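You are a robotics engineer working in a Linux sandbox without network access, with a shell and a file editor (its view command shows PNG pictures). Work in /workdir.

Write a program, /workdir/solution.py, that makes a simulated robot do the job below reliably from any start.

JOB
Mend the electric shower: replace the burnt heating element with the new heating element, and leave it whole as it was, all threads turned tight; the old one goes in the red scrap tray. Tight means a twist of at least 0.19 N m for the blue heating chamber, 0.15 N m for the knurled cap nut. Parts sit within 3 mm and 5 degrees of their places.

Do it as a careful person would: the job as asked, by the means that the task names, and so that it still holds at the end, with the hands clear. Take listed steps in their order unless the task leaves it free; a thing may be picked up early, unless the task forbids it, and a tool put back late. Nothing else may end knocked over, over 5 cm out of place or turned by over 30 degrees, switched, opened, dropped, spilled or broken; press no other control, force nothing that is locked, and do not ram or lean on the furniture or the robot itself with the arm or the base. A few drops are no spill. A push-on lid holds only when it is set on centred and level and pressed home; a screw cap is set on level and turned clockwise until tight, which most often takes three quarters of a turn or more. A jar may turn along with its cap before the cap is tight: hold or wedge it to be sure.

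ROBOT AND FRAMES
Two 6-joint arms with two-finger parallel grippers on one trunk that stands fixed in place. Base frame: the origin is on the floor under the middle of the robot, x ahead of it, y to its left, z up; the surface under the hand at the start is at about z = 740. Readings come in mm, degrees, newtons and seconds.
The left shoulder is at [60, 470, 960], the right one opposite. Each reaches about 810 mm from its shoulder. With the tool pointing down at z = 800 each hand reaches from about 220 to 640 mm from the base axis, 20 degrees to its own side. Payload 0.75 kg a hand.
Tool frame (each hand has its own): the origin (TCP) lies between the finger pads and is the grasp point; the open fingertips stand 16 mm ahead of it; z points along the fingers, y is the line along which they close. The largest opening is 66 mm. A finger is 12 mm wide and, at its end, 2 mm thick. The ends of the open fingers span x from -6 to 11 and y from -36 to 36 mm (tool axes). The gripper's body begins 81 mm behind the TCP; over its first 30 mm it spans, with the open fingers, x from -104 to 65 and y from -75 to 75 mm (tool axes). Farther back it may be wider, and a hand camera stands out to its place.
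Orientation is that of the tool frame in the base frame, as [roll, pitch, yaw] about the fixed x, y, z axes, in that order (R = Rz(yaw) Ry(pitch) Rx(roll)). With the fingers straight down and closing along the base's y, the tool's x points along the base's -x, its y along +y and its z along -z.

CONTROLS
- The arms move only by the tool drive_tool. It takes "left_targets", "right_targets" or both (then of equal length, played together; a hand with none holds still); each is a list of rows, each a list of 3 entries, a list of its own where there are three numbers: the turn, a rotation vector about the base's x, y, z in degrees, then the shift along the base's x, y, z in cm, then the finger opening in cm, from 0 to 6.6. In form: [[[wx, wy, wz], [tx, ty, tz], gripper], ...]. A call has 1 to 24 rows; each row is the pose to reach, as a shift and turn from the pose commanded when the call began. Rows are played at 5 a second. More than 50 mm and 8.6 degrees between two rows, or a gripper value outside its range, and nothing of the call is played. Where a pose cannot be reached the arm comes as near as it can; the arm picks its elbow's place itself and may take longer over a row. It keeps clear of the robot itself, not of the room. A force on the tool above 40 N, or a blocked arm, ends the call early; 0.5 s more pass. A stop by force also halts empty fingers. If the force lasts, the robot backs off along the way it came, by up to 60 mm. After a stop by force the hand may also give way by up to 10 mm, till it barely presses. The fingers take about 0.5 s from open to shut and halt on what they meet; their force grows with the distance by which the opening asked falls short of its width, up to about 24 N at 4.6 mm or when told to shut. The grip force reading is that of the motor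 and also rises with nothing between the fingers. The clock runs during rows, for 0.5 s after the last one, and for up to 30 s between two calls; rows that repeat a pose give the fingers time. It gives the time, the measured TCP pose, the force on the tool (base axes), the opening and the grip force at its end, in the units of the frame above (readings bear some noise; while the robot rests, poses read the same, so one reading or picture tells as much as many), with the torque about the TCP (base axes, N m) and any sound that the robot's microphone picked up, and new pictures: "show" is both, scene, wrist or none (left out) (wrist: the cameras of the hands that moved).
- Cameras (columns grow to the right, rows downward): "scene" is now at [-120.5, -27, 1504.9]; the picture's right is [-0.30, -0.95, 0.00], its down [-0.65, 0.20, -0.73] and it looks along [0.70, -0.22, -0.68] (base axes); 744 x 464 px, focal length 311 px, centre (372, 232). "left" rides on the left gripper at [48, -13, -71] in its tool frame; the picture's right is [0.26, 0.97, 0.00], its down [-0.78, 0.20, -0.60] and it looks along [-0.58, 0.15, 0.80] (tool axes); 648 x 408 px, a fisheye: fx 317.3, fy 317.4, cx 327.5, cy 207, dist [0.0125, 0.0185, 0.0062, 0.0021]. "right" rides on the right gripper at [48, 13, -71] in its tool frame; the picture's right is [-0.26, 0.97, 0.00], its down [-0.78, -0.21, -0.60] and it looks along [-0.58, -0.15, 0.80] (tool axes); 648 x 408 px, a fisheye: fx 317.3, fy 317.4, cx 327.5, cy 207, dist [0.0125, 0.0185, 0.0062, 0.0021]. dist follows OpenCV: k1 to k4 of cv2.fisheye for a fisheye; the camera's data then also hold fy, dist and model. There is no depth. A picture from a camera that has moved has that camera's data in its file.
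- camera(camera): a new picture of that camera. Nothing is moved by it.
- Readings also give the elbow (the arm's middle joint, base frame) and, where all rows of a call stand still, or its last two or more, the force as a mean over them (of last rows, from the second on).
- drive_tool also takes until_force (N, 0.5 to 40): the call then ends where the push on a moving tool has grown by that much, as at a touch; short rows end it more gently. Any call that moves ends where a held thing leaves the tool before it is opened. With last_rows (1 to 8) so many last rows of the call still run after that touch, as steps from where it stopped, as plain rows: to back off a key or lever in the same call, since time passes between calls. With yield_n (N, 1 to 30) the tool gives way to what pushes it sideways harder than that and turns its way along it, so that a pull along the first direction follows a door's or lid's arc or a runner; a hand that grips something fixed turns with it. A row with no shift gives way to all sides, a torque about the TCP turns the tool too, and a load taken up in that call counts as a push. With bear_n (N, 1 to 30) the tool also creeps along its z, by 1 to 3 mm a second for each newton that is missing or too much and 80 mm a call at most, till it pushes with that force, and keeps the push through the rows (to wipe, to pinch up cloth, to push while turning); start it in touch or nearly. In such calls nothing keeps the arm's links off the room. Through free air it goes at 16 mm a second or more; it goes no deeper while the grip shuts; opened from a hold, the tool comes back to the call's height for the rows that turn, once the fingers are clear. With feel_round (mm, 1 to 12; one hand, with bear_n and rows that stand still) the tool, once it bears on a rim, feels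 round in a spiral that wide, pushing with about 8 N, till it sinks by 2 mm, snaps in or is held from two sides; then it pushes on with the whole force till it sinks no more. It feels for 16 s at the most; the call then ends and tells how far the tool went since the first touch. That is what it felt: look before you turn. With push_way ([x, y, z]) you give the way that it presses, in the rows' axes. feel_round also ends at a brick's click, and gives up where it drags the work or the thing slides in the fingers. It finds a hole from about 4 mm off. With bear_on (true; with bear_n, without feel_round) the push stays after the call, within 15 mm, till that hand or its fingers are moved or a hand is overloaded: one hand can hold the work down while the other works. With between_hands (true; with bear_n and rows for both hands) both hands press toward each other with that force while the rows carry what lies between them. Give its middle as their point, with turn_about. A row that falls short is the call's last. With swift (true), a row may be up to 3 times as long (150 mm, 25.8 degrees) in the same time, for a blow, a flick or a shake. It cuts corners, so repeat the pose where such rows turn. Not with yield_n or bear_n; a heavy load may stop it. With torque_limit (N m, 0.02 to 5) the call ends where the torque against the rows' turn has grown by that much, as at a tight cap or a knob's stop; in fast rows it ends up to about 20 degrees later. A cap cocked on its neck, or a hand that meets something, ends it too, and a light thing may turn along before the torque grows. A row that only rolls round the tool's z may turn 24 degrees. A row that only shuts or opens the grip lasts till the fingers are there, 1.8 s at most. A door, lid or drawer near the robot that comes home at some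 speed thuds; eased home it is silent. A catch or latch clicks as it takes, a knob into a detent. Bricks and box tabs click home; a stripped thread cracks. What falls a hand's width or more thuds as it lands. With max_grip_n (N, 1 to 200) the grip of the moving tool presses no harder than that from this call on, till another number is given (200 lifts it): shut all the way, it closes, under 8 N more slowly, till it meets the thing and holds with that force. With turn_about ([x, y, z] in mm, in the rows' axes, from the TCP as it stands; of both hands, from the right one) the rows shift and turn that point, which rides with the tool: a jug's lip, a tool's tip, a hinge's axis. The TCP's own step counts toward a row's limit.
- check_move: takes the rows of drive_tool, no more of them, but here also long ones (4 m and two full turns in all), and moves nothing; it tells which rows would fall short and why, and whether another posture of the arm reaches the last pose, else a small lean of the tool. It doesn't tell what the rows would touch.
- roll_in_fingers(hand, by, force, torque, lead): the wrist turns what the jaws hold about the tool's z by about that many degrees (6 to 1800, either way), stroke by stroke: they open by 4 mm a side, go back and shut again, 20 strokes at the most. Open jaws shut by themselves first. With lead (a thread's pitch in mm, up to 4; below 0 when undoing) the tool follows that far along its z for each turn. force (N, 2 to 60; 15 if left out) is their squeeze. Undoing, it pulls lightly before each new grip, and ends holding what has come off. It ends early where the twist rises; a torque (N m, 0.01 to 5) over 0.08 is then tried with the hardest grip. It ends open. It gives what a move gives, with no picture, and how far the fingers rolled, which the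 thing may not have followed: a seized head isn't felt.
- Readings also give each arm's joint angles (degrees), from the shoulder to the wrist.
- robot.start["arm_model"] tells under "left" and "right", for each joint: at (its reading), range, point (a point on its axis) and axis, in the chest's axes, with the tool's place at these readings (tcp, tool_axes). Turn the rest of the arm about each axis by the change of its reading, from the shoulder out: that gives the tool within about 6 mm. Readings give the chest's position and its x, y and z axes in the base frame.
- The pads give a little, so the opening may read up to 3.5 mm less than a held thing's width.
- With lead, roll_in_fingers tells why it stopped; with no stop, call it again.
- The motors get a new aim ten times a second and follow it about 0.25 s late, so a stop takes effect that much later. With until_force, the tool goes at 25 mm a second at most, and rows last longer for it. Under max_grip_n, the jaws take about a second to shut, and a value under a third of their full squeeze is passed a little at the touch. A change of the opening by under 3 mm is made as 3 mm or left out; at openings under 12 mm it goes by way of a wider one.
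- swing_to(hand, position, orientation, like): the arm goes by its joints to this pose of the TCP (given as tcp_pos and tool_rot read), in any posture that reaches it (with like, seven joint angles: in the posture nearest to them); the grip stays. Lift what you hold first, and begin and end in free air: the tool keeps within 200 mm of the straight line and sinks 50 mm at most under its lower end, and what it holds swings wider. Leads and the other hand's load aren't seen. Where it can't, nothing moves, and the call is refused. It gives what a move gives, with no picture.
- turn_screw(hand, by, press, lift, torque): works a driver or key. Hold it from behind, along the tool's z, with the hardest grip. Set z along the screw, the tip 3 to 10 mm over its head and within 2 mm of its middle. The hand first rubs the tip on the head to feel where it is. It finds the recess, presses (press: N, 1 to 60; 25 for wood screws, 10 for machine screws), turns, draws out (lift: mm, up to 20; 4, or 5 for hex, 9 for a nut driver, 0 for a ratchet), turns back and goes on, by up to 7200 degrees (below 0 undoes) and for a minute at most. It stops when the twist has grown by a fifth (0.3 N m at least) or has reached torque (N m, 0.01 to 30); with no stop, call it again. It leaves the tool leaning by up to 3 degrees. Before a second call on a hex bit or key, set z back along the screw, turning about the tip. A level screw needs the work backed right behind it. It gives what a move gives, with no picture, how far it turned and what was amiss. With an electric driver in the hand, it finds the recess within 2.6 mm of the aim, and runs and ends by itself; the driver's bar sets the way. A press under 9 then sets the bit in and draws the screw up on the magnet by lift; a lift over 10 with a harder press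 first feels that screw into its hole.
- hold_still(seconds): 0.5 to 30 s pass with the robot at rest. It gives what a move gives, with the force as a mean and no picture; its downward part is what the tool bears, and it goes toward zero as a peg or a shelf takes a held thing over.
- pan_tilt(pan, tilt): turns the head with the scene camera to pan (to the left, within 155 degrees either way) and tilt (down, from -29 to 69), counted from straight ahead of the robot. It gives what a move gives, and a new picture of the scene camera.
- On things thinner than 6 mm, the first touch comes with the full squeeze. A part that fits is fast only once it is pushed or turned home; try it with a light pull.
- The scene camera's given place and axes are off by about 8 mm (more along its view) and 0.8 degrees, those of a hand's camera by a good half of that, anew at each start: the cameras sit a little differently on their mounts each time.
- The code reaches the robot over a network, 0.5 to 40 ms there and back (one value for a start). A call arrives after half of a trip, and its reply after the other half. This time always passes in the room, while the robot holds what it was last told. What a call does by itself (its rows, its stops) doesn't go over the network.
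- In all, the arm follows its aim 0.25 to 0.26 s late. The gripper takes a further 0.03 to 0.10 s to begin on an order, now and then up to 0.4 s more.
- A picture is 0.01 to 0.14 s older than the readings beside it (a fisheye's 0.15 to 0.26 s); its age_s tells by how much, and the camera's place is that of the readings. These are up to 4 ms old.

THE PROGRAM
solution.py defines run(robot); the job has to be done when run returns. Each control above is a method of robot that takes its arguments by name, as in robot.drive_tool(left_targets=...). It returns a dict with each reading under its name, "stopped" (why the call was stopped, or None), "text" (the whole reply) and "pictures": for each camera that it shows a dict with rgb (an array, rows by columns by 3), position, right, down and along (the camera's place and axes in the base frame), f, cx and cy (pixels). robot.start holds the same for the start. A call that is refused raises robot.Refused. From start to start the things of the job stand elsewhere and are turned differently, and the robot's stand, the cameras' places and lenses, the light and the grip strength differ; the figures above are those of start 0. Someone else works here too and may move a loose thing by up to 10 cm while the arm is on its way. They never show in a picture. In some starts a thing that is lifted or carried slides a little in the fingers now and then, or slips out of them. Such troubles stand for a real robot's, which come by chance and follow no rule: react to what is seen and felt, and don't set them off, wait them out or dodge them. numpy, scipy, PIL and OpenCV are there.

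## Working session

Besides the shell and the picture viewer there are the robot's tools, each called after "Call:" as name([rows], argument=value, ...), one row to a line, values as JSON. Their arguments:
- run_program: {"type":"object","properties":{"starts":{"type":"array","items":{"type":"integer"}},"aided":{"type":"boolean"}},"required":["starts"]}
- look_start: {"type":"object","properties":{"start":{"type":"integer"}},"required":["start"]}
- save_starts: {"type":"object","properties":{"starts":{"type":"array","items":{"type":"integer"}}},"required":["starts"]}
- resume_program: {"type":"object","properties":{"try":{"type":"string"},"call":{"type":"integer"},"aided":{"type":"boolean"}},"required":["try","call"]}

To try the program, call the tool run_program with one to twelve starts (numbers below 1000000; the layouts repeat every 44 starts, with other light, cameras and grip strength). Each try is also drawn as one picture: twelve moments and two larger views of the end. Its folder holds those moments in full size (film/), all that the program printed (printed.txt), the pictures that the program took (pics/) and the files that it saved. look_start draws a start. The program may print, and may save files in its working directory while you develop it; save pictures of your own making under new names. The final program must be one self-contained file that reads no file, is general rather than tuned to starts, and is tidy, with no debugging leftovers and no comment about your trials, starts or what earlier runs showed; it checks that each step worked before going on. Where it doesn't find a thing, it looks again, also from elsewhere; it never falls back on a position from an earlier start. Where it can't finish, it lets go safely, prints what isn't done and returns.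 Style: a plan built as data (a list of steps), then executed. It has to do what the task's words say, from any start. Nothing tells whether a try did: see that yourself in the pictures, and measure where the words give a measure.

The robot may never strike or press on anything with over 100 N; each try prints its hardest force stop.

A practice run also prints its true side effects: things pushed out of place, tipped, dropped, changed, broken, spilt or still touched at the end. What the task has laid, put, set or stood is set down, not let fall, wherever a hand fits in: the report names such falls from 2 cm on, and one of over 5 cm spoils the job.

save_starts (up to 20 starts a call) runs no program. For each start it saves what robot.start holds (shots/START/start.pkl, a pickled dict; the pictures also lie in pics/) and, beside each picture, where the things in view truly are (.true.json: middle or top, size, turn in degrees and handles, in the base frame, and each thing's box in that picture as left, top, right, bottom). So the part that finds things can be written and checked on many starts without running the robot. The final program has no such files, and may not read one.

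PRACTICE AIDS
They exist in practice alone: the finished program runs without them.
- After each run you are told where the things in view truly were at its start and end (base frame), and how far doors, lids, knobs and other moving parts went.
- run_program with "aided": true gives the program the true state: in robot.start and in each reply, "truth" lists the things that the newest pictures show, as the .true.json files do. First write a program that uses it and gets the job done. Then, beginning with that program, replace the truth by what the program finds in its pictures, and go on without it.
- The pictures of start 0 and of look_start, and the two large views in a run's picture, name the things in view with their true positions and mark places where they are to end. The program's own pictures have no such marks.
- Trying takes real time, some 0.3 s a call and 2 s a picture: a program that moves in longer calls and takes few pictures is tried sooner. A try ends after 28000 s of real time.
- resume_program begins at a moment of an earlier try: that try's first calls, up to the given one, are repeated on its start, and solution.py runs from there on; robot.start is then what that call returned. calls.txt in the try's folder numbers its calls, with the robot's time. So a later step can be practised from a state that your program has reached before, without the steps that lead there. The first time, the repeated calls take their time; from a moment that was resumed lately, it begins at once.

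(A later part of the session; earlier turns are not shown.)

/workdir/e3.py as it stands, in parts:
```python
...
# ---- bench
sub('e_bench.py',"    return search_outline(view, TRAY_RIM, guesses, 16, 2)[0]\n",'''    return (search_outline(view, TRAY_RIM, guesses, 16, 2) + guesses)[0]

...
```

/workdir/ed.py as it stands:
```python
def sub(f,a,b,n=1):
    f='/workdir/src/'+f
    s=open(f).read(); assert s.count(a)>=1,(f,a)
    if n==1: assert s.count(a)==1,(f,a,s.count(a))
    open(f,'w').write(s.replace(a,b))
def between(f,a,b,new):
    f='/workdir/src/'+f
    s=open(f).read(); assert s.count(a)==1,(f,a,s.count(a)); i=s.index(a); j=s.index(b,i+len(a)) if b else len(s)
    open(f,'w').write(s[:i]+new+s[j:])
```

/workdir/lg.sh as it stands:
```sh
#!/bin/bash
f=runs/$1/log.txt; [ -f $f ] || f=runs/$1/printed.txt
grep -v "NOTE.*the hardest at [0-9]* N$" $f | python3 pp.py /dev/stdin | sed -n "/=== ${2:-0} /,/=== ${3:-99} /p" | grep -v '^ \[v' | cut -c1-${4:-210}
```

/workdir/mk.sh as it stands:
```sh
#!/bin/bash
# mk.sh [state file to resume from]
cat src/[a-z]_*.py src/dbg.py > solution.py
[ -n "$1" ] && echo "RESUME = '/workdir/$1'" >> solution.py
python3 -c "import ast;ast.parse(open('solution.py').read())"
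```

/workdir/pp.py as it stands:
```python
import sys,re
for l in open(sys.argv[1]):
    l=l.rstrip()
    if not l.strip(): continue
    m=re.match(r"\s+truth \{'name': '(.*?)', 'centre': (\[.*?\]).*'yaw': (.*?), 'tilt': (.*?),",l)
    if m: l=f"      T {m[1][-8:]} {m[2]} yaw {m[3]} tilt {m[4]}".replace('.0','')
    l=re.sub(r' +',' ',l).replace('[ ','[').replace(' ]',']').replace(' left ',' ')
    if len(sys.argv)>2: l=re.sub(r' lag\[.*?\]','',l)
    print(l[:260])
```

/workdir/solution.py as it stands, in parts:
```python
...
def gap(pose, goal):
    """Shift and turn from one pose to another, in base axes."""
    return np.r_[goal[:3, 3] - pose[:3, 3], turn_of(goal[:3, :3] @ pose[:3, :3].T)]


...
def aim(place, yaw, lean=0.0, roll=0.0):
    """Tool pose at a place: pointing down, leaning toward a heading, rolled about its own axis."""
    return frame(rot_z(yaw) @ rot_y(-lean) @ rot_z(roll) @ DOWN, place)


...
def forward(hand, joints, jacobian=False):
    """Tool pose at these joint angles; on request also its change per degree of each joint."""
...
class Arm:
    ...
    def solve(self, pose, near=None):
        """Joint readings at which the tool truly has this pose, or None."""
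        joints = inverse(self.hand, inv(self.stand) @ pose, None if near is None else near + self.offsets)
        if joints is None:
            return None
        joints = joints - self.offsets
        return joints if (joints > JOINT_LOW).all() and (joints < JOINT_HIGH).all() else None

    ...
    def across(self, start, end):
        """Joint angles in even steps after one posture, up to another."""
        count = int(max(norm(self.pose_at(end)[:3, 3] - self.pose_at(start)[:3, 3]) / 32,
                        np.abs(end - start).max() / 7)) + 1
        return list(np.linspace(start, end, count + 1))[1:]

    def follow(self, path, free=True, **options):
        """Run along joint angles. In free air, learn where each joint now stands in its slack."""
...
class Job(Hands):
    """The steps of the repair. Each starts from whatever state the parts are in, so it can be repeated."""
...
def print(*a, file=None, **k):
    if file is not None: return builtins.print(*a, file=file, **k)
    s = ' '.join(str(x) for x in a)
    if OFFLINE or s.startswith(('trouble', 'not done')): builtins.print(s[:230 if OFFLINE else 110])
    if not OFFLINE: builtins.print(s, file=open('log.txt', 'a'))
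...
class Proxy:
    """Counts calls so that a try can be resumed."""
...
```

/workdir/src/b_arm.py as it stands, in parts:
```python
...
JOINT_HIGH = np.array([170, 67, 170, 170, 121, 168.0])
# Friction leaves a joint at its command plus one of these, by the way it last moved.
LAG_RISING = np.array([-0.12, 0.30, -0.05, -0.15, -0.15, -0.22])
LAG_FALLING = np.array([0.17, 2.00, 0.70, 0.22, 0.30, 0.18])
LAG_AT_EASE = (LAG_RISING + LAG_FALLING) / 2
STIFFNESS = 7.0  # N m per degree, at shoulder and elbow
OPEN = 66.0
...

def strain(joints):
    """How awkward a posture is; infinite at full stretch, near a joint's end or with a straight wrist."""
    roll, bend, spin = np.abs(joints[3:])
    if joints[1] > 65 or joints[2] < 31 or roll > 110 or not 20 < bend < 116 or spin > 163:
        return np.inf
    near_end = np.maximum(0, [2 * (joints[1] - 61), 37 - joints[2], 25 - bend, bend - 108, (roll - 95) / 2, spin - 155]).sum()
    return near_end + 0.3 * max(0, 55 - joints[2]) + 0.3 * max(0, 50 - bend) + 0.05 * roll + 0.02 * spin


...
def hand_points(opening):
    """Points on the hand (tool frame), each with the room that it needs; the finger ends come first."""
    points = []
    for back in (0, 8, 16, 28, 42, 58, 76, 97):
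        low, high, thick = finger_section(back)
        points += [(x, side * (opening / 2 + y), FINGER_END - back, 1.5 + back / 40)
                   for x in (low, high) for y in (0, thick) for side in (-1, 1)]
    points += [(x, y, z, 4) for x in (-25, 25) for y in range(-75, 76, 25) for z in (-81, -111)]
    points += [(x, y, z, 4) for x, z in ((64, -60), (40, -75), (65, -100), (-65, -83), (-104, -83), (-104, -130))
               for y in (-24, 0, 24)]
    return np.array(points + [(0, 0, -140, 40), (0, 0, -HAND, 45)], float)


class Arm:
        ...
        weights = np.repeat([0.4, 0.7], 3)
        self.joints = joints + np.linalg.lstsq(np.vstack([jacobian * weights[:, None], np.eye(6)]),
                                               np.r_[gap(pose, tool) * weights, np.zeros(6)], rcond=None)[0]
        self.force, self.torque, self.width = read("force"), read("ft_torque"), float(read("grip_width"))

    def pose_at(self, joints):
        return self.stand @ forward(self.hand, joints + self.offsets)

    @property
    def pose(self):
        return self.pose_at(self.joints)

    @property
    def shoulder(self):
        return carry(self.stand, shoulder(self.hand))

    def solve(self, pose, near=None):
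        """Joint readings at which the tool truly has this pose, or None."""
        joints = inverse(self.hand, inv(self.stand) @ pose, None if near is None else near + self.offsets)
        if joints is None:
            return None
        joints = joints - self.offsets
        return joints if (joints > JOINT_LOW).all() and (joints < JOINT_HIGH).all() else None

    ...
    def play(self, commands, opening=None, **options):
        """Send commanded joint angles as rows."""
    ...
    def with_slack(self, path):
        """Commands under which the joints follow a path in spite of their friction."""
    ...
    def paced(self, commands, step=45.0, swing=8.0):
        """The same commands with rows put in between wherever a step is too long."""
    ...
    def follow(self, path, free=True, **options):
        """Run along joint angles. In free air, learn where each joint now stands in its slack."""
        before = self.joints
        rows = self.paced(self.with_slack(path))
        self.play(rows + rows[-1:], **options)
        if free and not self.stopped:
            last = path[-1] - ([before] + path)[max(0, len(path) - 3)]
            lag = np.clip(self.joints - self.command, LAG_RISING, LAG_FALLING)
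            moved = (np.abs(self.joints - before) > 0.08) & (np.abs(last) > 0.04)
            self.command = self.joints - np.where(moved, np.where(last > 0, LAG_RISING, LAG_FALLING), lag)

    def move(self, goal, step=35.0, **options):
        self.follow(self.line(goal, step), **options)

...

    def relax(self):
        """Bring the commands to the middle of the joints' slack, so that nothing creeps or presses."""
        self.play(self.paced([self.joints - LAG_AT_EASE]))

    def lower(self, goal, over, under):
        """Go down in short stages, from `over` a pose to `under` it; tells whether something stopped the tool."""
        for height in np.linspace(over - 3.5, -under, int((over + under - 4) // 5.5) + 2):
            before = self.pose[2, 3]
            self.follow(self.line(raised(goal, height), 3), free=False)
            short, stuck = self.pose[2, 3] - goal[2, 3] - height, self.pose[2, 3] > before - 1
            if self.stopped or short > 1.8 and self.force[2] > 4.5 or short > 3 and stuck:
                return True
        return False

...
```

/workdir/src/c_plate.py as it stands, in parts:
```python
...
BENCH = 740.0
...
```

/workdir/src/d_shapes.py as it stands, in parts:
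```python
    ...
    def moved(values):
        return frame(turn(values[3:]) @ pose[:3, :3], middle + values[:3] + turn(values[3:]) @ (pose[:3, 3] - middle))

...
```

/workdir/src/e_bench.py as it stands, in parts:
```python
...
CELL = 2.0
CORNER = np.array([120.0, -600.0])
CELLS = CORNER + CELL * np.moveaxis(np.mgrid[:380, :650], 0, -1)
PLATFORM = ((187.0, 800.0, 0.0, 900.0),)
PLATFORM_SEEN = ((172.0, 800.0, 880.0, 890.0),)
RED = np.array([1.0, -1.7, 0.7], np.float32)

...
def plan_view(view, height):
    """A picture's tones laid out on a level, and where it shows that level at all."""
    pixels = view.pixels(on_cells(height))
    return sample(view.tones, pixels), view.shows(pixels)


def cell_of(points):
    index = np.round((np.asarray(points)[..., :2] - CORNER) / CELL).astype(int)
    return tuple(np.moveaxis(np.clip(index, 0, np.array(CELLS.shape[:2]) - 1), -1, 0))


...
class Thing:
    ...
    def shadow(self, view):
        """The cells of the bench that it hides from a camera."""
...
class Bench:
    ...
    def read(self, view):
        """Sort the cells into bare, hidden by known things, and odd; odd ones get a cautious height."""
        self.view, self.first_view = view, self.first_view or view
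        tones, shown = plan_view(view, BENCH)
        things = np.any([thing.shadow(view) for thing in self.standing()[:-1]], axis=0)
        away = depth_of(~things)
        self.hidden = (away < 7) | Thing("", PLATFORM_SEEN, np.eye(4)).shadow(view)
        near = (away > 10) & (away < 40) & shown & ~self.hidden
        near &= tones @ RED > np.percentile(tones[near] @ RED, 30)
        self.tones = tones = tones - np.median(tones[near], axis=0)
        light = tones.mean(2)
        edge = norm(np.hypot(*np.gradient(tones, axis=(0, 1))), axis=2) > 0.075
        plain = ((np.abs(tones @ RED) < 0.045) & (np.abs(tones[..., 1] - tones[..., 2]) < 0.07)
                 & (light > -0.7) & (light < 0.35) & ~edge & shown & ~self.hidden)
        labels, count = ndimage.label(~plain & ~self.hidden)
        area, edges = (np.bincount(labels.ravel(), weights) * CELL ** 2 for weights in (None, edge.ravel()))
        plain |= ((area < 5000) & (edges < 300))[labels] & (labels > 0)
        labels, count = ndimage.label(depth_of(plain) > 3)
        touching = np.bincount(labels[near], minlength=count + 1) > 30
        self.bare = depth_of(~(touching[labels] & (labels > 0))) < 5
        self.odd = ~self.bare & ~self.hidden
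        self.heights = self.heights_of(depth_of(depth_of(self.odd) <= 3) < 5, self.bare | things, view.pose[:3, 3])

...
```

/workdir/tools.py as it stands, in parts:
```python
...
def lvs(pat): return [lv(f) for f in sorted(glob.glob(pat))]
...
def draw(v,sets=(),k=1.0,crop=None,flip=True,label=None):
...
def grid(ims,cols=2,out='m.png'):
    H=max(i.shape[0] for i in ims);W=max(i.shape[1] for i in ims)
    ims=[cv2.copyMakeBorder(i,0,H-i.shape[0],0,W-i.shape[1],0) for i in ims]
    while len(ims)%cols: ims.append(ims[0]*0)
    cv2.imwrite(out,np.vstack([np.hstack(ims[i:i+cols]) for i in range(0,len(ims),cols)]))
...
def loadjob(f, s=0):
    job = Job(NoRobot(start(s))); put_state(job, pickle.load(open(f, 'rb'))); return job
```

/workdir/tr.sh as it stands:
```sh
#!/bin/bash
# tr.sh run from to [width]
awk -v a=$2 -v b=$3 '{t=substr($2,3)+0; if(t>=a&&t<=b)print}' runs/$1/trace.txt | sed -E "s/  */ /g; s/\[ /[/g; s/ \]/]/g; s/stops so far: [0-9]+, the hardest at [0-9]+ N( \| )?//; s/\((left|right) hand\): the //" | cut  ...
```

View /workdir/m.png

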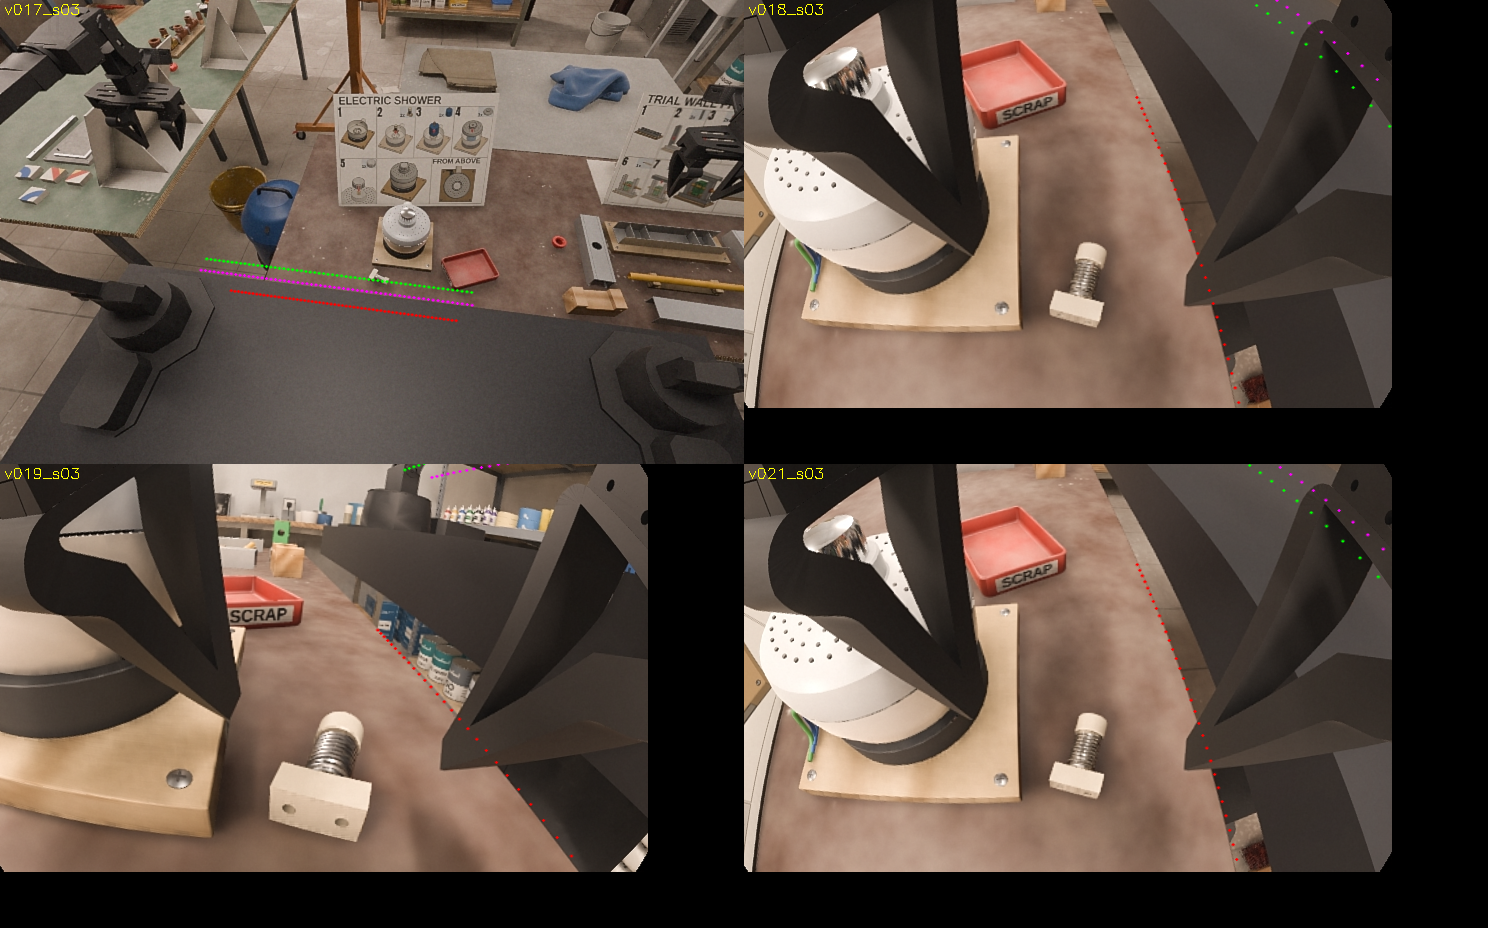

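```bash
cd /workdir && cat > t13.py <<'E'
from tools import *
V=lvs('runs/025_start13/v*_s03.pkl')
ims=[]
for v in V[1:3]:
    L=[np.c_[np.full(90,x),np.linspace(-700,400,90),np.full(90,z)] for x,z in ((171,830),(184,800),(162,850),(171,770))]
    v.rgb=np.uint8(255*(v.rgb/255.)**0.55)
    ims.append(draw(v,L,k=1.1))
grid(ims,2)
E
python3 t13.py
./mk.sh; cat >> solution.py <<'E'
def run(robot):
    job = Job(Proxy(robot)); arm = job.left
    arm.follow(arm.across(arm.joints, arm.solve(aim([300, 150, 1000], 0))))
    now = forward('left', arm.command)
    for yaw, z in product((0, 90, 180), (756, 790, 830)):
        out = []
        for x in (280, 265, 250, 240, 230, 220, 210, 200, 185, 170):
            goal = aim([x, 100, z], yaw); 
            g1 = gap(now, aim([300, 100, z], yaw)); g = gap(now, goal)
            try:
                r = robot.check_move(left_targets=[[h[3:].tolist(), (h[:3] / 10).tolist(), 4.0] for h in (g1, g)])
                out.append((x, ' | '.join(l for l in r['text'].split('\n') if not l.startswith(('t:', 'left_', 'right_', 'chest', 'head')))[:200]))
            except robot.Refused as e: out.append((x, 'REF ' + str(e)[:150]))
        print('probe', yaw, z)
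        for o in out: print('   ', o)
E
```

```text
(no output)
```

View /workdir/m.png

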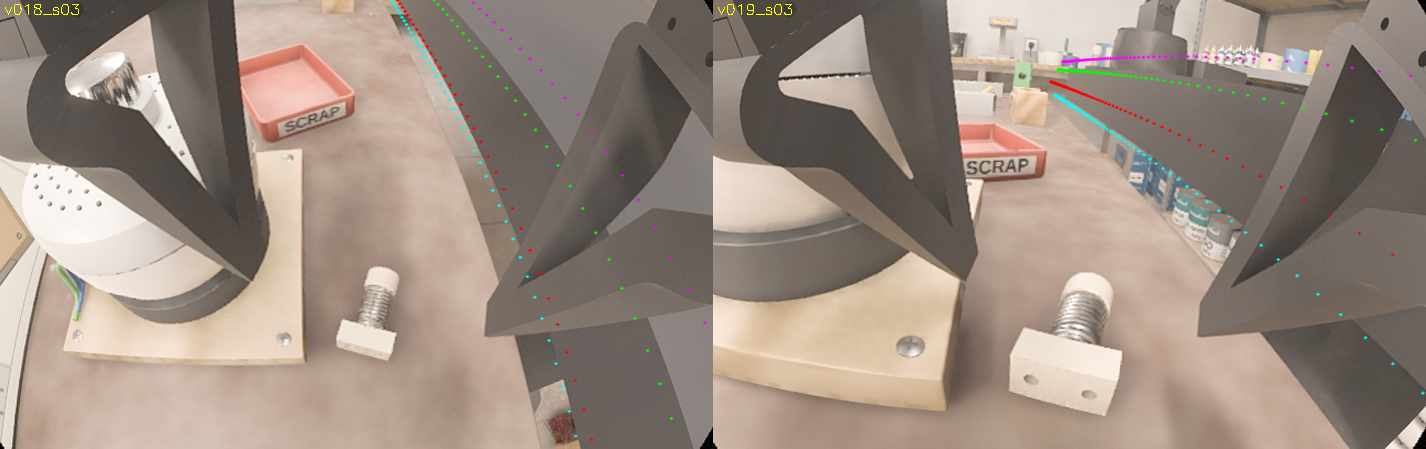

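Call:
run_program(starts=[13], aided=true)

```text
start 13: the program ran to its end; ended at 5 s after 91 calls; force stops 0; side effects: none; picture: runs/026_start13/film.png
truly, at the start (base frame, mm): grey spray plate middle [375.0, -5.0, 840.0], turned -90.0 degrees; new heating element middle [262.0, 45.0, 749.0], turned -21.0 degrees; knurled cap nut middle [375.0, -5.0, 868.0], turned -90.0 degrees; scrap top [316.0, -173.0, 744.0], turned -156.0 degrees; red scrap tray middle [316.0, -173.0, 752.0], turned -156.0 degrees; red grommet middle [430.0, -410.0, 749.0], turned -90.0 degrees; notched timber block middle [260.0, -450.0, 765.0], turned -86.0 degrees; leaflet middle [604.0, -2.0, 873.0], turned -82.0 degrees
truly, at the end (base frame, mm): grey spray plate middle [375.0, -5.0, 840.0], turned -90.0 degrees; new heating element middle [262.0, 45.0, 749.0], turned -21.0 degrees; knurled cap nut middle [375.0, -5.0, 868.0], turned -90.0 degrees; scrap top [316.0, -173.0, 744.0], turned -156.0 degrees; red scrap tray middle [316.0, -173.0, 752.0], turned -156.0 degrees; leaflet middle [604.0, -2.0, 873.0], turned -82.0 degrees; red grommet middle [430.0, -410.0, 749.0], turned -90.0 degrees; notched timber block middle [260.0, -450.0, 765.0], turned -86.0 degrees
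```

```bash
cd /workdir && ./mk.sh; cut -c1-170 runs/026_start13/log.txt | awk 'NR<13 || /probe/ || !/[Ee]very row/' | head -70
```

```text
probe 0 756
    (280, 'every row is in reach')
    (265, 'every row is in reach')
    (250, 'every row is in reach')
    (240, "left hand would fall short: row 2 (row 2: the arm would meet the robot's body; short by 4.0 mm and 0.0 degrees; no clear posture reaches the last pose from her
    (230, "left hand would fall short: row 2 (row 2: the arm would meet the robot's body; short by 13.0 mm and 0.0 degrees; no clear posture reaches the last pose from he
    (220, "left hand would fall short: row 2 (row 2: the arm would meet the robot's body; short by 23.0 mm and 0.0 degrees; no clear posture reaches the last pose from he
    (210, "left hand would fall short: row 2 (row 2: the arm would meet the robot's body; short by 34.0 mm and 0.0 degrees; no clear posture reaches the last pose from he
    (200, "left hand would fall short: row 2 (row 2: the arm would meet the robot's body; short by 43.0 mm and 0.0 degrees; no clear posture reaches the last pose from he
    (185, "left hand would fall short: row 2 (row 2: the arm would meet the robot's body; short by 58.0 mm and 0.0 degrees; no clear posture reaches the last pose from he
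    (170, "left hand would fall short: row 2 (row 2: the arm would meet the robot's body; short by 73.0 mm and 0.0 degrees; no clear posture reaches the last pose from he
probe 0 790
    (200, "left hand would fall short: row 2 (row 2: the arm would meet the robot's body; short by 6.0 mm and 0.0 degrees; no clear posture reaches the last pose from her
    (185, "left hand would fall short: row 2 (row 2: the arm would meet the robot's body; short by 22.0 mm and 0.0 degrees; no clear posture reaches the last pose from he
    (170, "left hand would fall short: row 2 (row 2: the arm would meet the robot's body; short by 37.0 mm and 0.0 degrees; no clear posture reaches the last pose from he
probe 0 830
    (185, "left hand would fall short: row 2 (row 2: the arm would meet the robot's body; short by 7.0 mm and 0.0 degrees; no clear posture reaches the last pose from her
    (170, "left hand would fall short: row 2 (row 2: the arm would meet the robot's body; short by 23.0 mm and 0.0 degrees; no clear posture reaches the last pose from he
probe 90 756
    (250, "left hand would fall short: row 2 (row 2: the arm would meet the robot's body; short by 4.0 mm and 0.0 degrees; no clear posture reaches the last pose from her
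    (240, "left hand would fall short: row 2 (row 2: the arm would meet the robot's body; short by 14.0 mm and 0.0 degrees; no clear posture reaches the last pose from he
    (230, "left hand would fall short: row 2 (row 2: the arm would meet the robot's body; short by 25.0 mm and 0.0 degrees; no clear posture reaches the last pose from he
    (220, "left hand would fall short: row 2 (row 2: the arm would meet the robot's body; short by 34.0 mm and 0.0 degrees; no clear posture reaches the last pose from he
    (210, "left hand would fall short: row 2 (row 2: the arm would meet the robot's body; short by 45.0 mm and 0.0 degrees; no clear posture reaches the last pose from he
    (200, "left hand would fall short: row 2 (row 2: the arm would meet the robot's body; short by 54.0 mm and 0.0 degrees; no clear posture reaches the last pose from he
    (185, "left hand would fall short: row 2 (row 2: the arm would meet the robot's body; short by 70.0 mm and 0.0 degrees; no clear posture reaches the last pose from he
    (170, "left hand would fall short: row 2 (row 2: the arm would meet the robot's body; short by 84.0 mm and 0.0 degrees; no clear posture reaches the last pose from he
probe 90 790
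    (230, "left hand would fall short: row 2 (row 2: the arm would meet the robot's body; short by 9.0 mm and 0.0 degrees; no clear posture reaches the last pose from her
    (220, "left hand would fall short: row 2 (row 2: the arm would meet the robot's body; short by 18.0 mm and 0.0 degrees; no clear posture reaches the last pose from he
    (210, "left hand would fall short: row 2 (row 2: the arm would meet the robot's body; short by 28.0 mm and 0.0 degrees; no clear posture reaches the last pose from he
    (200, "left hand would fall short: row 2 (row 2: the arm would meet the robot's body; short by 38.0 mm and 0.0 degrees; no clear posture reaches the last pose from he
    (185, "left hand would fall short: row 2 (row 2: the arm would meet the robot's body; short by 53.0 mm and 0.0 degrees; no clear posture reaches the last pose from he
    (170, "left hand would fall short: row 2 (row 2: the arm would meet the robot's body; short by 68.0 mm and 0.0 degrees; no clear posture reaches the last pose from he
probe 90 830
    (220, "left hand would fall short: row 2 (row 2: the arm would meet the robot's body; short by 4.0 mm and 0.0 degrees; no clear posture reaches the last pose from her
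    (210, "left hand would fall short: row 2 (row 2: the arm would meet the robot's body; short by 14.0 mm and 0.0 degrees; no clear posture reaches the last pose from he
    (200, "left hand would fall short: row 2 (row 2: the arm would meet the robot's body; short by 24.0 mm and 0.0 degrees; no clear posture reaches the last pose from he
    (185, "left hand would fall short: row 2 (row 2: the arm would meet the robot's body; short by 40.0 mm and 0.0 degrees; no clear posture reaches the last pose from he
    (170, "left hand would fall short: row 2 (row 2: the arm would meet the robot's body; short by 54.0 mm and 0.0 degrees; no clear posture reaches the last pose from he
probe 180 756
    (280, 'left hand would fall short: row 1, 2 (row 1: joint 6 at its end (1 is at the shoulder); short by 88.0 mm and 60.0 degrees; another posture of the arm reaches t
    (265, 'left hand would fall short: row 1, 2 (row 1: joint 6 at its end (1 is at the shoulder); short by 88.0 mm and 60.0 degrees; another posture of the arm reaches t
    (250, 'left hand would fall short: row 1, 2 (row 1: joint 6 at its end (1 is at the shoulder); short by 88.0 mm and 60.0 degrees; another posture of the arm reaches t
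    (240, 'left hand would fall short: row 1, 2 (row 1: joint 6 at its end (1 is at the shoulder); short by 88.0 mm and 60.0 degrees; another posture of the arm reaches t
    (230, 'left hand would fall short: row 1, 2 (row 1: joint 6 at its end (1 is at the shoulder); short by 88.0 mm and 60.0 degrees; another posture of the arm reaches t
    (220, 'left hand would fall short: row 1, 2 (row 1: joint 6 at its end (1 is at the shoulder); short by 88.0 mm and 60.0 degrees; another posture of the arm reaches t
    (210, 'left hand would fall short: row 1, 2 (row 1: joint 6 at its end (1 is at the shoulder); short by 88.0 mm and 60.0 degrees; another posture of the arm reaches t
    (200, 'left hand would fall short: row 1, 2 (row 1: joint 6 at its end (1 is at the shoulder); short by 88.0 mm and 60.0 degrees; no clear posture reaches the last po
    (185, 'left hand would fall short: row 1, 2 (row 1: joint 6 at its end (1 is at the shoulder); short by 88.0 mm and 60.0 degrees; no clear posture reaches the last po
    (170, 'left hand would fall short: row 1, 2 (row 1: joint 6 at its end (1 is at the shoulder); short by 88.0 mm and 60.0 degrees; no clear posture reaches the last po
probe 180 790
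    (280, 'left hand would fall short: row 1, 2 (row 1: joint 6 at its end (1 is at the shoulder); short by 77.0 mm and 60.0 degrees; another posture of the arm reaches t
    (265, 'left hand would fall short: row 1, 2 (row 1: joint 6 at its end (1 is at the shoulder); short by 77.0 mm and 60.0 degrees; another posture of the arm reaches t
    (250, 'left hand would fall short: row 1, 2 (row 1: joint 6 at its end (1 is at the shoulder); short by 77.0 mm and 60.0 degrees; another posture of the arm reaches t
    (240, 'left hand would fall short: row 1, 2 (row 1: joint 6 at its end (1 is at the shoulder); short by 77.0 mm and 60.0 degrees; another posture of the arm reaches t
    (230, 'left hand would fall short: row 1, 2 (row 1: joint 6 at its end (1 is at the shoulder); short by 77.0 mm and 60.0 degrees; another posture of the arm reaches t
    (220, 'left hand would fall short: row 1, 2 (row 1: joint 6 at its end (1 is at the shoulder); short by 77.0 mm and 60.0 degrees; another posture of the arm reaches t
    (210, 'left hand would fall short: row 1, 2 (row 1: joint 6 at its end (1 is at the shoulder); short by 77.0 mm and 60.0 degrees; another posture of the arm reaches t
    (200, 'left hand would fall short: row 1, 2 (row 1: joint 6 at its end (1 is at the shoulder); short by 77.0 mm and 60.0 degrees; no clear posture reaches the last po
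    (185, 'left hand would fall short: row 1, 2 (row 1: joint 6 at its end (1 is at the shoulder); short by 77.0 mm and 60.0 degrees; no clear posture reaches the last po
    (170, 'left hand would fall short: row 1, 2 (row 1: joint 6 at its end (1 is at the shoulder); short by 77.0 mm and 60.0 degrees; no clear posture reaches the last po
probe 180 830
    (280, 'left hand would fall short: row 1, 2 (row 1: joint 6 at its end (1 is at the shoulder); short by 64.0 mm and 60.0 degrees; another posture of the arm reaches t
    (265, 'left hand would fall short: row 1, 2 (row 1: joint 6 at its end (1 is at the shoulder); short by 64.0 mm and 60.0 degrees; another posture of the arm reaches t
    (250, 'left hand would fall short: row 1, 2 (row 1: joint 6 at its end (1 is at the shoulder); short by 64.0 mm and 60.0 degrees; another posture of the arm reaches t
    (240, 'left hand would fall short: row 1, 2 (row 1: joint 6 at its end (1 is at the shoulder); short by 64.0 mm and 60.0 degrees; another posture of the arm reaches t
    (230, 'left hand would fall short: row 1, 2 (row 1: joint 6 at its end (1 is at the shoulder); short by 64.0 mm and 60.0 degrees; another posture of the arm reaches t
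    (220, 'left hand would fall short: row 1, 2 (row 1: joint 6 at its end (1 is at the shoulder); short by 64.0 mm and 60.0 degrees; another posture of the arm reaches t
    (210, 'left hand would fall short: row 1, 2 (row 1: joint 6 at its end (1 is at the shoulder); short by 64.0 mm and 60.0 degrees; another posture of the arm reaches t
```

```bash
cd /workdir && cp -r src old/src_025 && cat > t14.py <<'E'
from tools import *
E=[]
for f in sorted(glob.glob('runs/02[2-5]_*/state_03.pkl')):
    job=loadjob(f); v=job.bench.view; t=plan_view(v,BENCH)[0].mean(2)
    j0,j1=cell_of(np.array([0,-150]))[1],cell_of(np.array([0,200]))[1]
    p=np.median(t[:,j0:j1],axis=1)[:80]; d=np.diff(p); E.append(CORNER[0]+CELL*(d.argmax()+.5))
print(np.sort(E))
E
python3 t14.py; grep -n "LAG_\|slack" src/*.py | grep -v "^src/b_arm.py:\(1[0-2]\|[0-9]\):"; grep -n "^BASE\|^HOLLOW\|^SOCKET\|^CHAMBER\|^PLATE\|^NUT\|^ELEMENT\|^TRAY" -A1 src/d_shapes.py src/c_plate.py | head -40
```

```text
[209. 211. 211. 213. 215. 217. 219. 223. 223. 223. 223. 223. 225. 225. 225. 225. 225. 227. 227. 227. 227. 229. 231. 233. 233. 233. 233. 233. 237. 237. 239. 243. 243. 251. 253. 253. 253. 259. 263. 267. 269. 273. 275.
 275. 277. 277
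src/b_arm.py:95:        self.command = self.joints - LAG_AT_EASE
src/b_arm.py:164:                self.command = self.joints - (0 if "measured one" in self.text else LAG_AT_EASE)
src/b_arm.py:169:    def with_slack(self, path):
src/b_arm.py:174:            command = np.where(moves, joints - np.where(joints > last, LAG_RISING, LAG_FALLING), command)
src/b_arm.py:223:        """Run along joint angles. In free air, learn where each joint now stands in its slack."""
src/b_arm.py:225:        rows = self.paced(self.with_slack(path))
src/b_arm.py:229:            lag = np.clip(self.joints - self.command, LAG_RISING, LAG_FALLING)
src/b_arm.py:231:            self.command = self.joints - np.where(moved, np.where(last > 0, LAG_RISING, LAG_FALLING), lag)
src/b_arm.py:250:        """Bring the commands to the middle of the joints' slack, so that nothing creeps or presses."""
src/b_arm.py:251:        self.play(self.paced([self.joints - LAG_AT_EASE]))
src/b_arm.py:270:        self.play([np.where([0, 1, 0, 0, 0, 0], self.joints - LAG_RISING, self.command) + self.lean_on(0.6 * force)])
src/b_arm.py:288:            if np.abs(self.joints - LAG_AT_EASE - self.command).max() > 1.3:
src/b_arm.py:290:            self.play([self.joints - LAG_AT_EASE] * 2, opening)
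src/d_shapes.py:4:BASE = ((75.0, 75.0, 0.0, 14.0), (53.0, 0, 14.0, 34.0), (59.5, 0, 40.0, 80.0))
src/d_shapes.py:5:HOLLOW = ((50.0, 0, 36.0, 200.0), (52.5, 0, 64.0, 200.0))
src/d_shapes.py:6:SOCKET = ((21.0, 0, 40.0, 57.0),)
src/d_shapes.py:7:ELEMENT = ((14.1, 8.1, 0.0, 11.0), (7.0, 0, 11.0, 35.0), (8.9, 0, 35.0, 46.0))
src/d_shapes.py:8:CHAMBER = ((27.6, 0, 0.0, 53.0), (4.8, 0, 53.0, 80.3))
src/d_shapes.py:9:PLATE = ((60.0, 0, 0.0, 18.0), (47.0, 0, 18.0, 25.0), (21.8, 0, 25.0, 37.0))
src/d_shapes.py:10:NUT = ((18.0, 0, 0.0, 19.0),)
src/d_shapes.py:11:NUT_RIM = ((16.1, 0, 17.0, 17.0),)
src/d_shapes.py:12:NUT_BAND = ((4.8, 0, 0.0, 0.0), (17.6, 0, 0.0, 15.5))
src/d_shapes.py:13:TRAY = ((60.0, 42.5, 0.0, 24.0),)
src/d_shapes.py:14:TRAY_RIM = ((59.5, 42.0, 24.0, 24.0),)
src/d_shapes.py:15:TRAY_HOLLOW = ((56.0, 38.5, -50.0, 200.0),)
src/d_shapes.py:16:TRAY_FLOOR = 4.0
src/d_shapes.py-17-
```

```bash
cd /workdir && cat > e1.py <<'E'
from ed import *
sub('b_arm.py','''# Friction leaves a joint at its command plus one of these, by the way it last moved.
LAG_RISING = np.array([-0.12, 0.30, -0.05, -0.15, -0.15, -0.22])
LAG_FALLING = np.array([0.17, 2.00, 0.70, 0.22, 0.30, 0.18])
LAG_AT_EASE = (LAG_RISING + LAG_FALLING) / 2
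''','')
sub('b_arm.py','''def strain(joints):''','''def lags(joints):
    """Friction leaves a joint at its command plus one of these: the first after rising, the second after falling."""
    loaded = 1.1 + 1.05 * np.sin(np.radians(joints[1] + 11))
    return np.array([[-0.12, 0.30, -0.05, -0.15, -0.15, -0.22], [0.17, loaded, 0.65, 0.22, 0.30, 0.18]])


def strain(joints):''')
sub('b_arm.py','''        self.command = self.joints - LAG_AT_EASE
        self.opening''','''        self.command = self.at_ease
        self.opening''')
sub('b_arm.py','''    def solve(self, pose, near=None):''','''    @property
    def at_ease(self):
        """The commands that have the joints in the middle of their slack, so that nothing creeps or presses."""
        return self.joints - lags(self.joints).mean(0)

    def solve(self, pose, near=None):''')
sub('b_arm.py','''self.command = self.joints - (0 if "measured one" in self.text else LAG_AT_EASE)''','''self.command = self.joints if "measured one" in self.text else self.at_ease''')
sub('b_arm.py','''np.where(joints > last, LAG_RISING, LAG_FALLING), command)''','''np.where(joints > last, *lags(joints)), command)''')
between('b_arm.py','''        before = self.joints
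        rows = self.paced(self.with_slack(path))''','''    def move(self, goal''','''        before, rows = self.joints, self.paced(self.with_slack(path))
        self.play(rows + rows[-1:], **options)
        if free and not self.stopped:
            lag = np.where(np.abs(self.joints - before) > 0.08, path[-1], self.joints) - self.command
            self.command = self.joints - np.clip(lag, *lags(self.joints))

''')
between('b_arm.py','''    def relax(self):''','''    def lower(self''','''    def relax(self):
        self.play(self.paced([self.at_ease]))

''')
sub('b_arm.py','''self.joints - LAG_RISING, self.command)''','''self.joints - lags(self.joints)[0], self.command)''')
sub('b_arm.py','''np.abs(self.joints - LAG_AT_EASE - self.command)''','''np.abs(self.at_ease - self.command)''')
sub('b_arm.py','''self.play([self.joints - LAG_AT_EASE] * 2, opening)''','''self.play([self.at_ease] * 2, opening)''')
sub('b_arm.py','''for x in (-25, 25) for y in range(-75, 76, 25) for z in (-81, -111)]''','''for x in (-25, 0, 25) for y in range(-75, 76, 15) for z in (-81, -111)]''')
sub('e_bench.py','''PLATFORM = ((187.0, 800.0, 0.0, 900.0),)
PLATFORM_SEEN = ((172.0, 800.0, 880.0, 890.0),)''','''PLATFORM = ((182.0, 800.0, 0.0, 848.0),)''')
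sub('e_bench.py','''Thing("", PLATFORM_SEEN, np.eye(4)).shadow(view)''','''Thing("", PLATFORM_TOP, np.eye(4)).shadow(view)''')
sub('e_bench.py','''RED = np''','''PLATFORM_TOP = ((180.0, 800.0, 830.0, 840.0),)
RED = np''')
E
python3 e1.py; grep -n "LAG_" src/*.py; cat t8.py | head -50; cat src/d_shapes.py | sed -n 17,75p
```

```text
from tools import *
job=loadjob('runs/021_start13/state_09.pkl')
part=job.new
print(desc(part.pose))
for arm in job.arms:
  print(arm.hand)
  for name,grips in (('raise',part.raising_grips()),('flat',part.flat_grips())):
    rows=[]
    for g in grips:
        tool=part.pose@g.tool
        js=[arm.solve(p) for p in (tool, shifted(tool,-HOVER*tool[:3,2]))]
        if any(j is None for j in js): why='unreach'
        elif any(strain(j)==np.inf for j in js): why='strain '+str(js[0].round())
        else:
            pts,needs=arm.body(js[0],g.opening)
            r={t.name:(t.distance(pts)-needs).min() for t in job.bench.standing([part])}
            hh=job.bench.heights[cell_of(pts)]
            r['map']=(np.where(hh>0,0.7*(pts[:,2]-BENCH-hh),99)-needs).min()
            k=min(r,key=r.get); why=f'{k} {r[k]:.1f} height {job.room(arm,js[0],g.opening,[part])[1]:.1f}'
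        rows.append((job.rate_grip(arm,part,part.pose,g),g.cost,g.opening,tool[:3,2].round(2),why))
    from collections import Counter
    print(name,len(rows),Counter(r[-1].split()[0] for r in rows))
    for r in sorted([r for r in rows if r[-1].split()[0] not in('strain','unreach')],key=lambda r:-float(r[-1].split()[-3]))[:8]: print('   ',r)


def distance_to(shape, points):
    """Lower bound of the distance from points (in its frame) to a shape; below 0 inside."""
    x, y, z = np.moveaxis(points, -1, 0)
    round_ = np.hypot(x, y)
    return np.min([np.maximum(np.maximum(np.abs(x) - a, np.abs(y) - b) if b else round_ - a,
                              np.maximum(low - z, z - high)) for a, b, low, high in shape], axis=0)


def rims(shape, count=12):
    """Points round both ends of each layer of a shape."""
    angles = (np.arange(count) + 0.5) * 2 * np.pi / count
    circle = np.c_[np.cos(angles), np.sin(angles)]
    square = np.clip(1.5 * circle, -1, 1)
    return np.array([np.c_[square * [a, b] if b else circle * a, np.full(count, height)]
                     for a, b, low, high in shape for height in (low, high)]).reshape(-1, 3)


def within_fingers(points, width):
    x, y, back = points[..., 0], np.abs(points[..., 1]) - width / 2, FINGER_END + 1 - points[..., 2]
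    low, high, thick = finger_section(back)
    return (back > 0) & (y > 0.5) & (y < thick + 1) & (x > low - 1) & (x < high + 2)


def outline(shape, view, pose, spacing=1.3):
    """Points and directions (in the part's frame) of the edges that a view shows of a part."""
    eye = carry(inv(pose), view.pose[:3, 3])
    points, ways = [], []

    def add_line(start, end):
        count = max(2, int(norm(np.subtract(end, start)) / spacing))
        points.append(np.linspace(start, end, count + 2)[1:-1])
        ways.append(np.tile(unit(np.subtract(end, start)), (count, 1)))

    for a, b, low, high in shape:
        if b:
            corners = [(a, b), (-a, b), (-a, -b), (a, -b)]
            for corner, following in zip(corners, corners[1:] + corners[:1]):
                for height in {low, high}:
                    add_line((*corner, height), (*following, height))
        else:
            angles = np.linspace(0, 2 * np.pi, int(min(6.5 * a / spacing, 90)), endpoint=False)
            for height in {low, high}:
                points.append(np.c_[a * np.cos(angles), a * np.sin(angles), np.full(len(angles), height)])
                ways.append(np.c_[-np.sin(angles), np.cos(angles), 0 * angles])
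            spread = np.degrees(np.arccos(min(1.0, a / max(norm(eye[:2]), 1e-6))))
            corners = [a * level(heading(eye) + side * spread)[:2] for side in (-1, 1) if spread]
        for corner in corners if high > low else ():
            add_line((*corner, low), (*corner, high))
    points, ways = np.concatenate(points), np.concatenate(ways)
    sight = (eye - points) / norm(eye - points, axis=1, keepdims=True)
    along = points[:, None] + sight[:, None] * np.geomspace(0.5, 140, 40)[:, None]
    hidden = (distance_to(shape, along) < -0.08).any(1)
    if view.tool is not None:
        lengths = np.linspace(20, 112, 36)[:, None]
        along = eye - sight[:, None] * np.minimum(lengths, norm(eye - points, axis=1)[:, None, None])
        hidden |= within_fingers(carry(inv(view.tool) @ pose, along), view.width).any(1)
    shown = ~hidden & view.shows(view.pixels(carry(pose, points)), 6)
```

```bash
cd /workdir && ./lg.sh 025_start39 4 7 200 | head -70
```

```text
=== 4 take off the cap nut: call 103 t=131.5 cpu=5
 pulled 1.8 t=201.8 p[376.37 -5.35 885.97] tilt[-0.38 0.95] F[0.1 -1.1 -23.5] T[-0.18 -0.13 -0.03] w34.1
 pulled 9.9 t=214.4 p[376.96 -6.36 895.8] tilt[-0.34 -0.19] F[0.3 -0.3 -2.3] T[-0.09 -0.04 0.01] w35.0
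 sight cap nut [(0.89, 1.0)] p[480.38 192.42 768.73] z[-0.01 0. 1.] yaw-159.8
 hold changed by [0.56 -0.12 -0.18 -0.17 -0.53 0.]
 set down [478.98 192.19 759.03] True t=228.4 p[479.46 192.42 759.76] tilt[-0.69 0.57] F[-2.6 1.5 8.1] T[-0.06 0.12 -0.01] w34.1
done: take off the cap nut
=== 5 take off the spray plate: call 154 t=231.3 cpu=6
 choose spray plate 23.6 ('left', 0, 'p[377.08 -6.89 863.] z[0. 0. -1.] yaw120.2', 62)
 sight spray plate p[377.18 -6.81 821.16] z[-0. -0. 1.] yaw0.2
 gripped [-0.17 -1.12 0.24] t=244.0 p[377.01 -7.93 863.4] tilt[0.16 -0.07] F[1.3 -2.6 2.8] T[0.05 0.15 -0.03] w43.1
 sight spray plate p[586.77 231.36 765.11] z[-0. 0. 1.] yaw16.4
 hold changed by [0.32 -0.13 -1.75 -0. -0.15 -3.62]
 set down [588.49 227.58 783.99] True t=258.5 p[589.07 226.39 784.78] tilt[0.03 -0.22] F[-1.8 1.3 5.1] T[0.2 -0.08 0.] w43.1
done: take off the spray plate
=== 6 take off the heating chamber: call 175 t=261.4 cpu=6
 pulled 0.5 t=297.7 p[377.69 -7.38 840.37] tilt[-1.18 0.57] F[0.8 -0.8 -17.8] T[-0.12 -0.11 -0.02] w53.6
 pulled 14.5 t=310.9 p[378.35 -9.8 858.06] tilt[-0.16 0.08] F[-0.8 0.3 -1.5] T[-0.07 -0.05 -0.01] w54.6
 sight heating chamber [(0.43, 1.0)] p[388.24 229.3 767.65] z[-0.01 0.02 1.] yaw160.1
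 hold changed by [0.24 -0.3 0.13 -1.25 -0.42 -0.]
 set down [391.31 225.7 786.89] True t=326.3 p[396.3 222.45 797.79] tilt[0.93 -0.14] F[-6.6 5.8 24.8] T[0.11 0.19 -0.04] w54.6
tray 0.86 [404. -198.] 45.0
patches [(array([422., 236.]), -0.24, array([0.1 , -0.02, -0.07]))]
 sight heating chamber [(0.11, 0.0), (0.09, -0.0), (0.09, 0.0), (0.07, 1.0), (0.05, 0.0)] p[377.26 273.73 767.03] z[0.13 -0.99 0.] yaw-81.3
 sight heating chamber [(0.22, 0.04), (0.18, 1.0), (0.17, 0.91), (0.17, 1.0), (0.16, 0.9)] p[451.45 234.5 784.42] z[-0.59 -0.81 0.04] yaw-120.2
 sight heating chamber [(0.13, -0.0), (0.12, 0.0), (0.09, -0.0), (0.04, 0.0), (0.02, 1.0)] p[390.6 219.54 767.92] z[-0.26 0.97 -0.] yaw-74.8
 sight heating chamber [(0.15, 0.04), (0.15, 1.0), (0.14, 0.01), (0.13, 0.05), (0.13, 0.9)] p[455.5 228.72 767.75] z[-0.69 -0.73 0.04] yaw-133.4
 sight heating chamber [(0.2, 0.0), (0.2, 0.0), (0.16, 0.0), (0.16, 1.0), (0.15, 0.0)] p[478.47 109.62 767.62] z[-0.79 0.61 0.] yaw143.1
 sight heating chamber [(0.22, 0.88), (0.22, 0.75), (0.2, 0.9), (0.2, 0.74), (0.19, 0.38)] p[425.93 102.27 727.09] z[-0.03 0.48 0.88] yaw100.1
 sight heating chamber [(0.25, -0.0), (0.23, -0.0), (0.18, 0.01), (0.17, 0.0), (0.17, 1.0)] p[431.73 122.01 767.2] z[0.64 0.77 -0.] yaw-130.0
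 sight heating chamber [(0.29, 0.69), (0.26, 0.68), (0.25, 0.68), (0.21, 0.9), (0.21, 0.72)] p[499.05 214.36 754.64] z[-0.47 -0.55 0.69] yaw-139.6
 sight heating chamber [(0.24, 0.0), (0.2, -0.0), (0.2, -0.0), (0.17, -0.01), (0.14, 1.0)] p[483.55 180.7 768.02] z[0.78 0.62 0.] yaw37.7
 sight heating chamber [(0.35, 0.89), (0.3, 0.93), (0.28, 0.9), (0.28, 0.88), (0.27, 1.0)] p[567.15 199.81 737.4] z[-0.25 0.39 0.89] yaw120.2
 sight heating chamber [(0.4, -0.0), (0.26, 0.0), (0.25, 0.0), (0.24, -0.0), (0.19, 1.0)] p[305.37 44.31 767.05] z[1. 0.01 -0.] yaw-179.5
 sight heating chamber [(0.37, -0.07), (0.37, -0.08), (0.36, -0.13), (0.36, -0.03), (0.35, -0.12)] p[304.53 44.41 767.71] z[1. -0. -0.07] yaw-175.9
 sight heating chamber [(0.54, -0.0), (0.4, 0.0), (0.31, -0.0), (0.27, 0.0), (0.18, 1.0)] p[450.41 48.21 767.22] z[-1. -0.01 -0.] yaw0.3
 sight heating chamber [(0.44, -0.04), (0.42, -0.04), (0.41, -0.02), (0.35, 0.0), (0.34, 0.93)] p[451.04 49.84 772.13] z[-1. -0.01 -0.04] yaw-7.7
 sight heating chamber [(0.2, 0.0), (0.18, 0.0), (0.17, 0.0), (0.1, 0.0), (0.06, 1.0)] p[227.33 136.74 767.93] z[0.01 1. 0.] yaw89.6
 sight heating chamber [(0.42, 0.43), (0.41, 0.43), (0.23, 0.7), (0.23, 0.89), (0.23, 0.42)] p[244.22 199.86 744.03] z[-0.9 -0. 0.43] yaw180.0
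trouble (take off the heating chamber): the heating chamber is nowhere to be seen
tray 0.86 [404. -198.] 45.0
patches [(array([500., 276.]), 0.28, array([0.16, 0.02, -0.04]))]
 sight heating chamber [(0.83, 1.0), (0.46, -0.0), (0.45, 0.0), (0.41, -0.0), (0.32, 0.0)] p[463.32 259.89 740.02] z[0. -0. 1.] yaw-0.0
 choose heating chamber 19.2 ('left', 0, 'p[464.31 258.27 788.2] z[-0.25 0.43 -0.87] yaw-60.0', 66.0)
 way 17 True 914.1761356554232
 sight heating chamber [(0.69, 1.0)] p[465.47 257.86 741.2] z[-0. 0. 1.] yaw0.0
 gripped [-0.51 0.11 -0.5] t=503.7 p[465.68 256.49 788.88] tilt[-14.64 24.53] F[-0.6 0.8 0.8] T[0.01 -0.05 -0.04] w53.9
 sight heating chamber [(0.63, 1.0)] p[336.38 154.08 772.34] z[0.01 0.02 1.] yaw-100.2
 hold changed by [0.66 -0.1 0.26 -0.66 0.32 -0.02]
 set down [333.68 155.05 787.4] True t=512.6 p[335.18 154.8 788.62] tilt[27.05 11.07] F[-1.7 2.5 13.5] T[-0.06 0.07 0.02] w53.3
done: take off the heating chamber
=== 7 see how the burnt element sits: call 292 t=515.5 cpu=66
```

```bash
cd /workdir && ./tr.sh 025_start39 312 332 230 | cut -c1-210; ls runs/025_start39/v*s06* | head -5; cat > t13.py <<'E'
from tools import *
V=lvs('runs/025_start39/v*_s06.pkl')
grid([draw(v,k=0.9) for v in V[:4]],2)
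E
python3 t13.py
```

```text
#200 t=312.6 l n6 p[378.96 -11.17 876.36] z[-0. 0. -1.] j[56.4 54.1 38.2 -0.7 88.9 159.6] lag[0.02 2.57 -0.85 0.26 0.84 -0.39] F[0.3 0.2 -1.9] T[-0.1 -0.07 -0.02] w54.6 
#201 t=313.7 l n3 p[377.79 -9.5 887.27] z[-0.01 0.01 -1.] j[56.4 53.8 36.8 -0.6 91.1 159.6] lag[0. 2.42 0.66 0.29 -0.1 -0.32] F[0.5 -0.7 -2.] T[-0.06 -0.04 0.01] w54.6 
#202 t=319.1 l n24 p[406.21 184.37 930.24] z[-0.02 -0. -1.] j[39.2 21.3 86. 0. 74.5 7.7] lag[0.11 2.38 -2.08 0.24 2.82 0.34] F[3.1 -2.6 0.2] T[-0.01 0.09 0.] w54.6 
#203 t=321.6 l n10 p[392.99 223.82 824.2] z[-0.01 -0. -1.] j[36.3 24.6 103.5 -0.3 53.5 -19.9] lag[0.34 0.32 -1.83 -0.24 2.88 0.49] F[-0.1 0.3 -0.4] T[0.05 0.05 0.04] w54.6 
#204 t=322.5 l n2 p[389.41 227.78 814.76] z[-0. -0.01 -1.] j[36.2 24.6 105.7 -0.3 50.6 -20.] lag[0.21 0.33 0.44 -0.25 -0.05 0.42] F[1.3 -0.3 -0.6] T[0.05 0.08 0.02] w54.6 
#205 t=323.2 l n1 p[389.32 227.87 814.58] z[-0. -0.01 -1.] j[36.2 24.6 105.7 -0.3 50.6 -20.] lag[0.17 0.35 -0.03 -0.15 0.29 0.18] F[0.1 -0.9 0.1] T[0.03 0.07 0.01] w54.6 
#207 t=324.4 l n3 p[391.8 226.6 800.03] z[-0. 0.01 -1.] j[36.4 27.1 105. -1.3 49.4 -19.2] lag[-0.24 -0.02 0.99 0.16 0. -0.27] F[-2.7 2.3 2.8] T[0.04 0.1 0.02] w54.6 
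#208 t=326.3 l n7 p[396.3 222.45 797.79] z[0.02 -0. -1.] j[36.6 27.6 104.6 -1.4 48.1 -19.1] lag[-0.12 -1.35 0.31 -0.29 0.76 -0.14] F[-6.6 5.8 24.8] T[0.11 0.19 -0.04] w54.6 
#209 t=327.1 l n1 p[396.25 222.14 797.7] z[0.02 -0. -1.] j[36.6 27.6 104.5 -1.4 48.1 -19.1] lag[0.07 1.2 0.26 0.02 0.13 -0.04] F[0.9 -0.7 2.3] T[0.02 0.05 0.01] w54.6 
#210 t=328.0 l n2 p[396.25 222.12 797.79] z[0.02 -0. -1.] j[36.6 27.6 104.5 -1.4 48.1 -19.1] lag[0.03 1.14 0.33 0.02 0.08 -0.05] F[0.9 -0.5 -0.4] T[0. -0.03 -0.01] w65.7 
#211 t=329.3 l n4 p[391.4 225.46 834.61] z[-0.01 0.01 -1.] j[36.5 23.1 103.5 -1.1 55. -19.6] lag[0.14 1.73 0.72 -0.03 -0.09 -0.23] F[1.3 0.3 -2.1] T[-0.03 -0.03 -0.01] w65.7 
runs/025_start39/v026_s06.pkl
runs/025_start39/v027_s06.pkl
runs/025_start39/v028_s06.pkl
runs/025_start39/v029_s06.pkl
runs/025_start39/v030_s06.pkl
```

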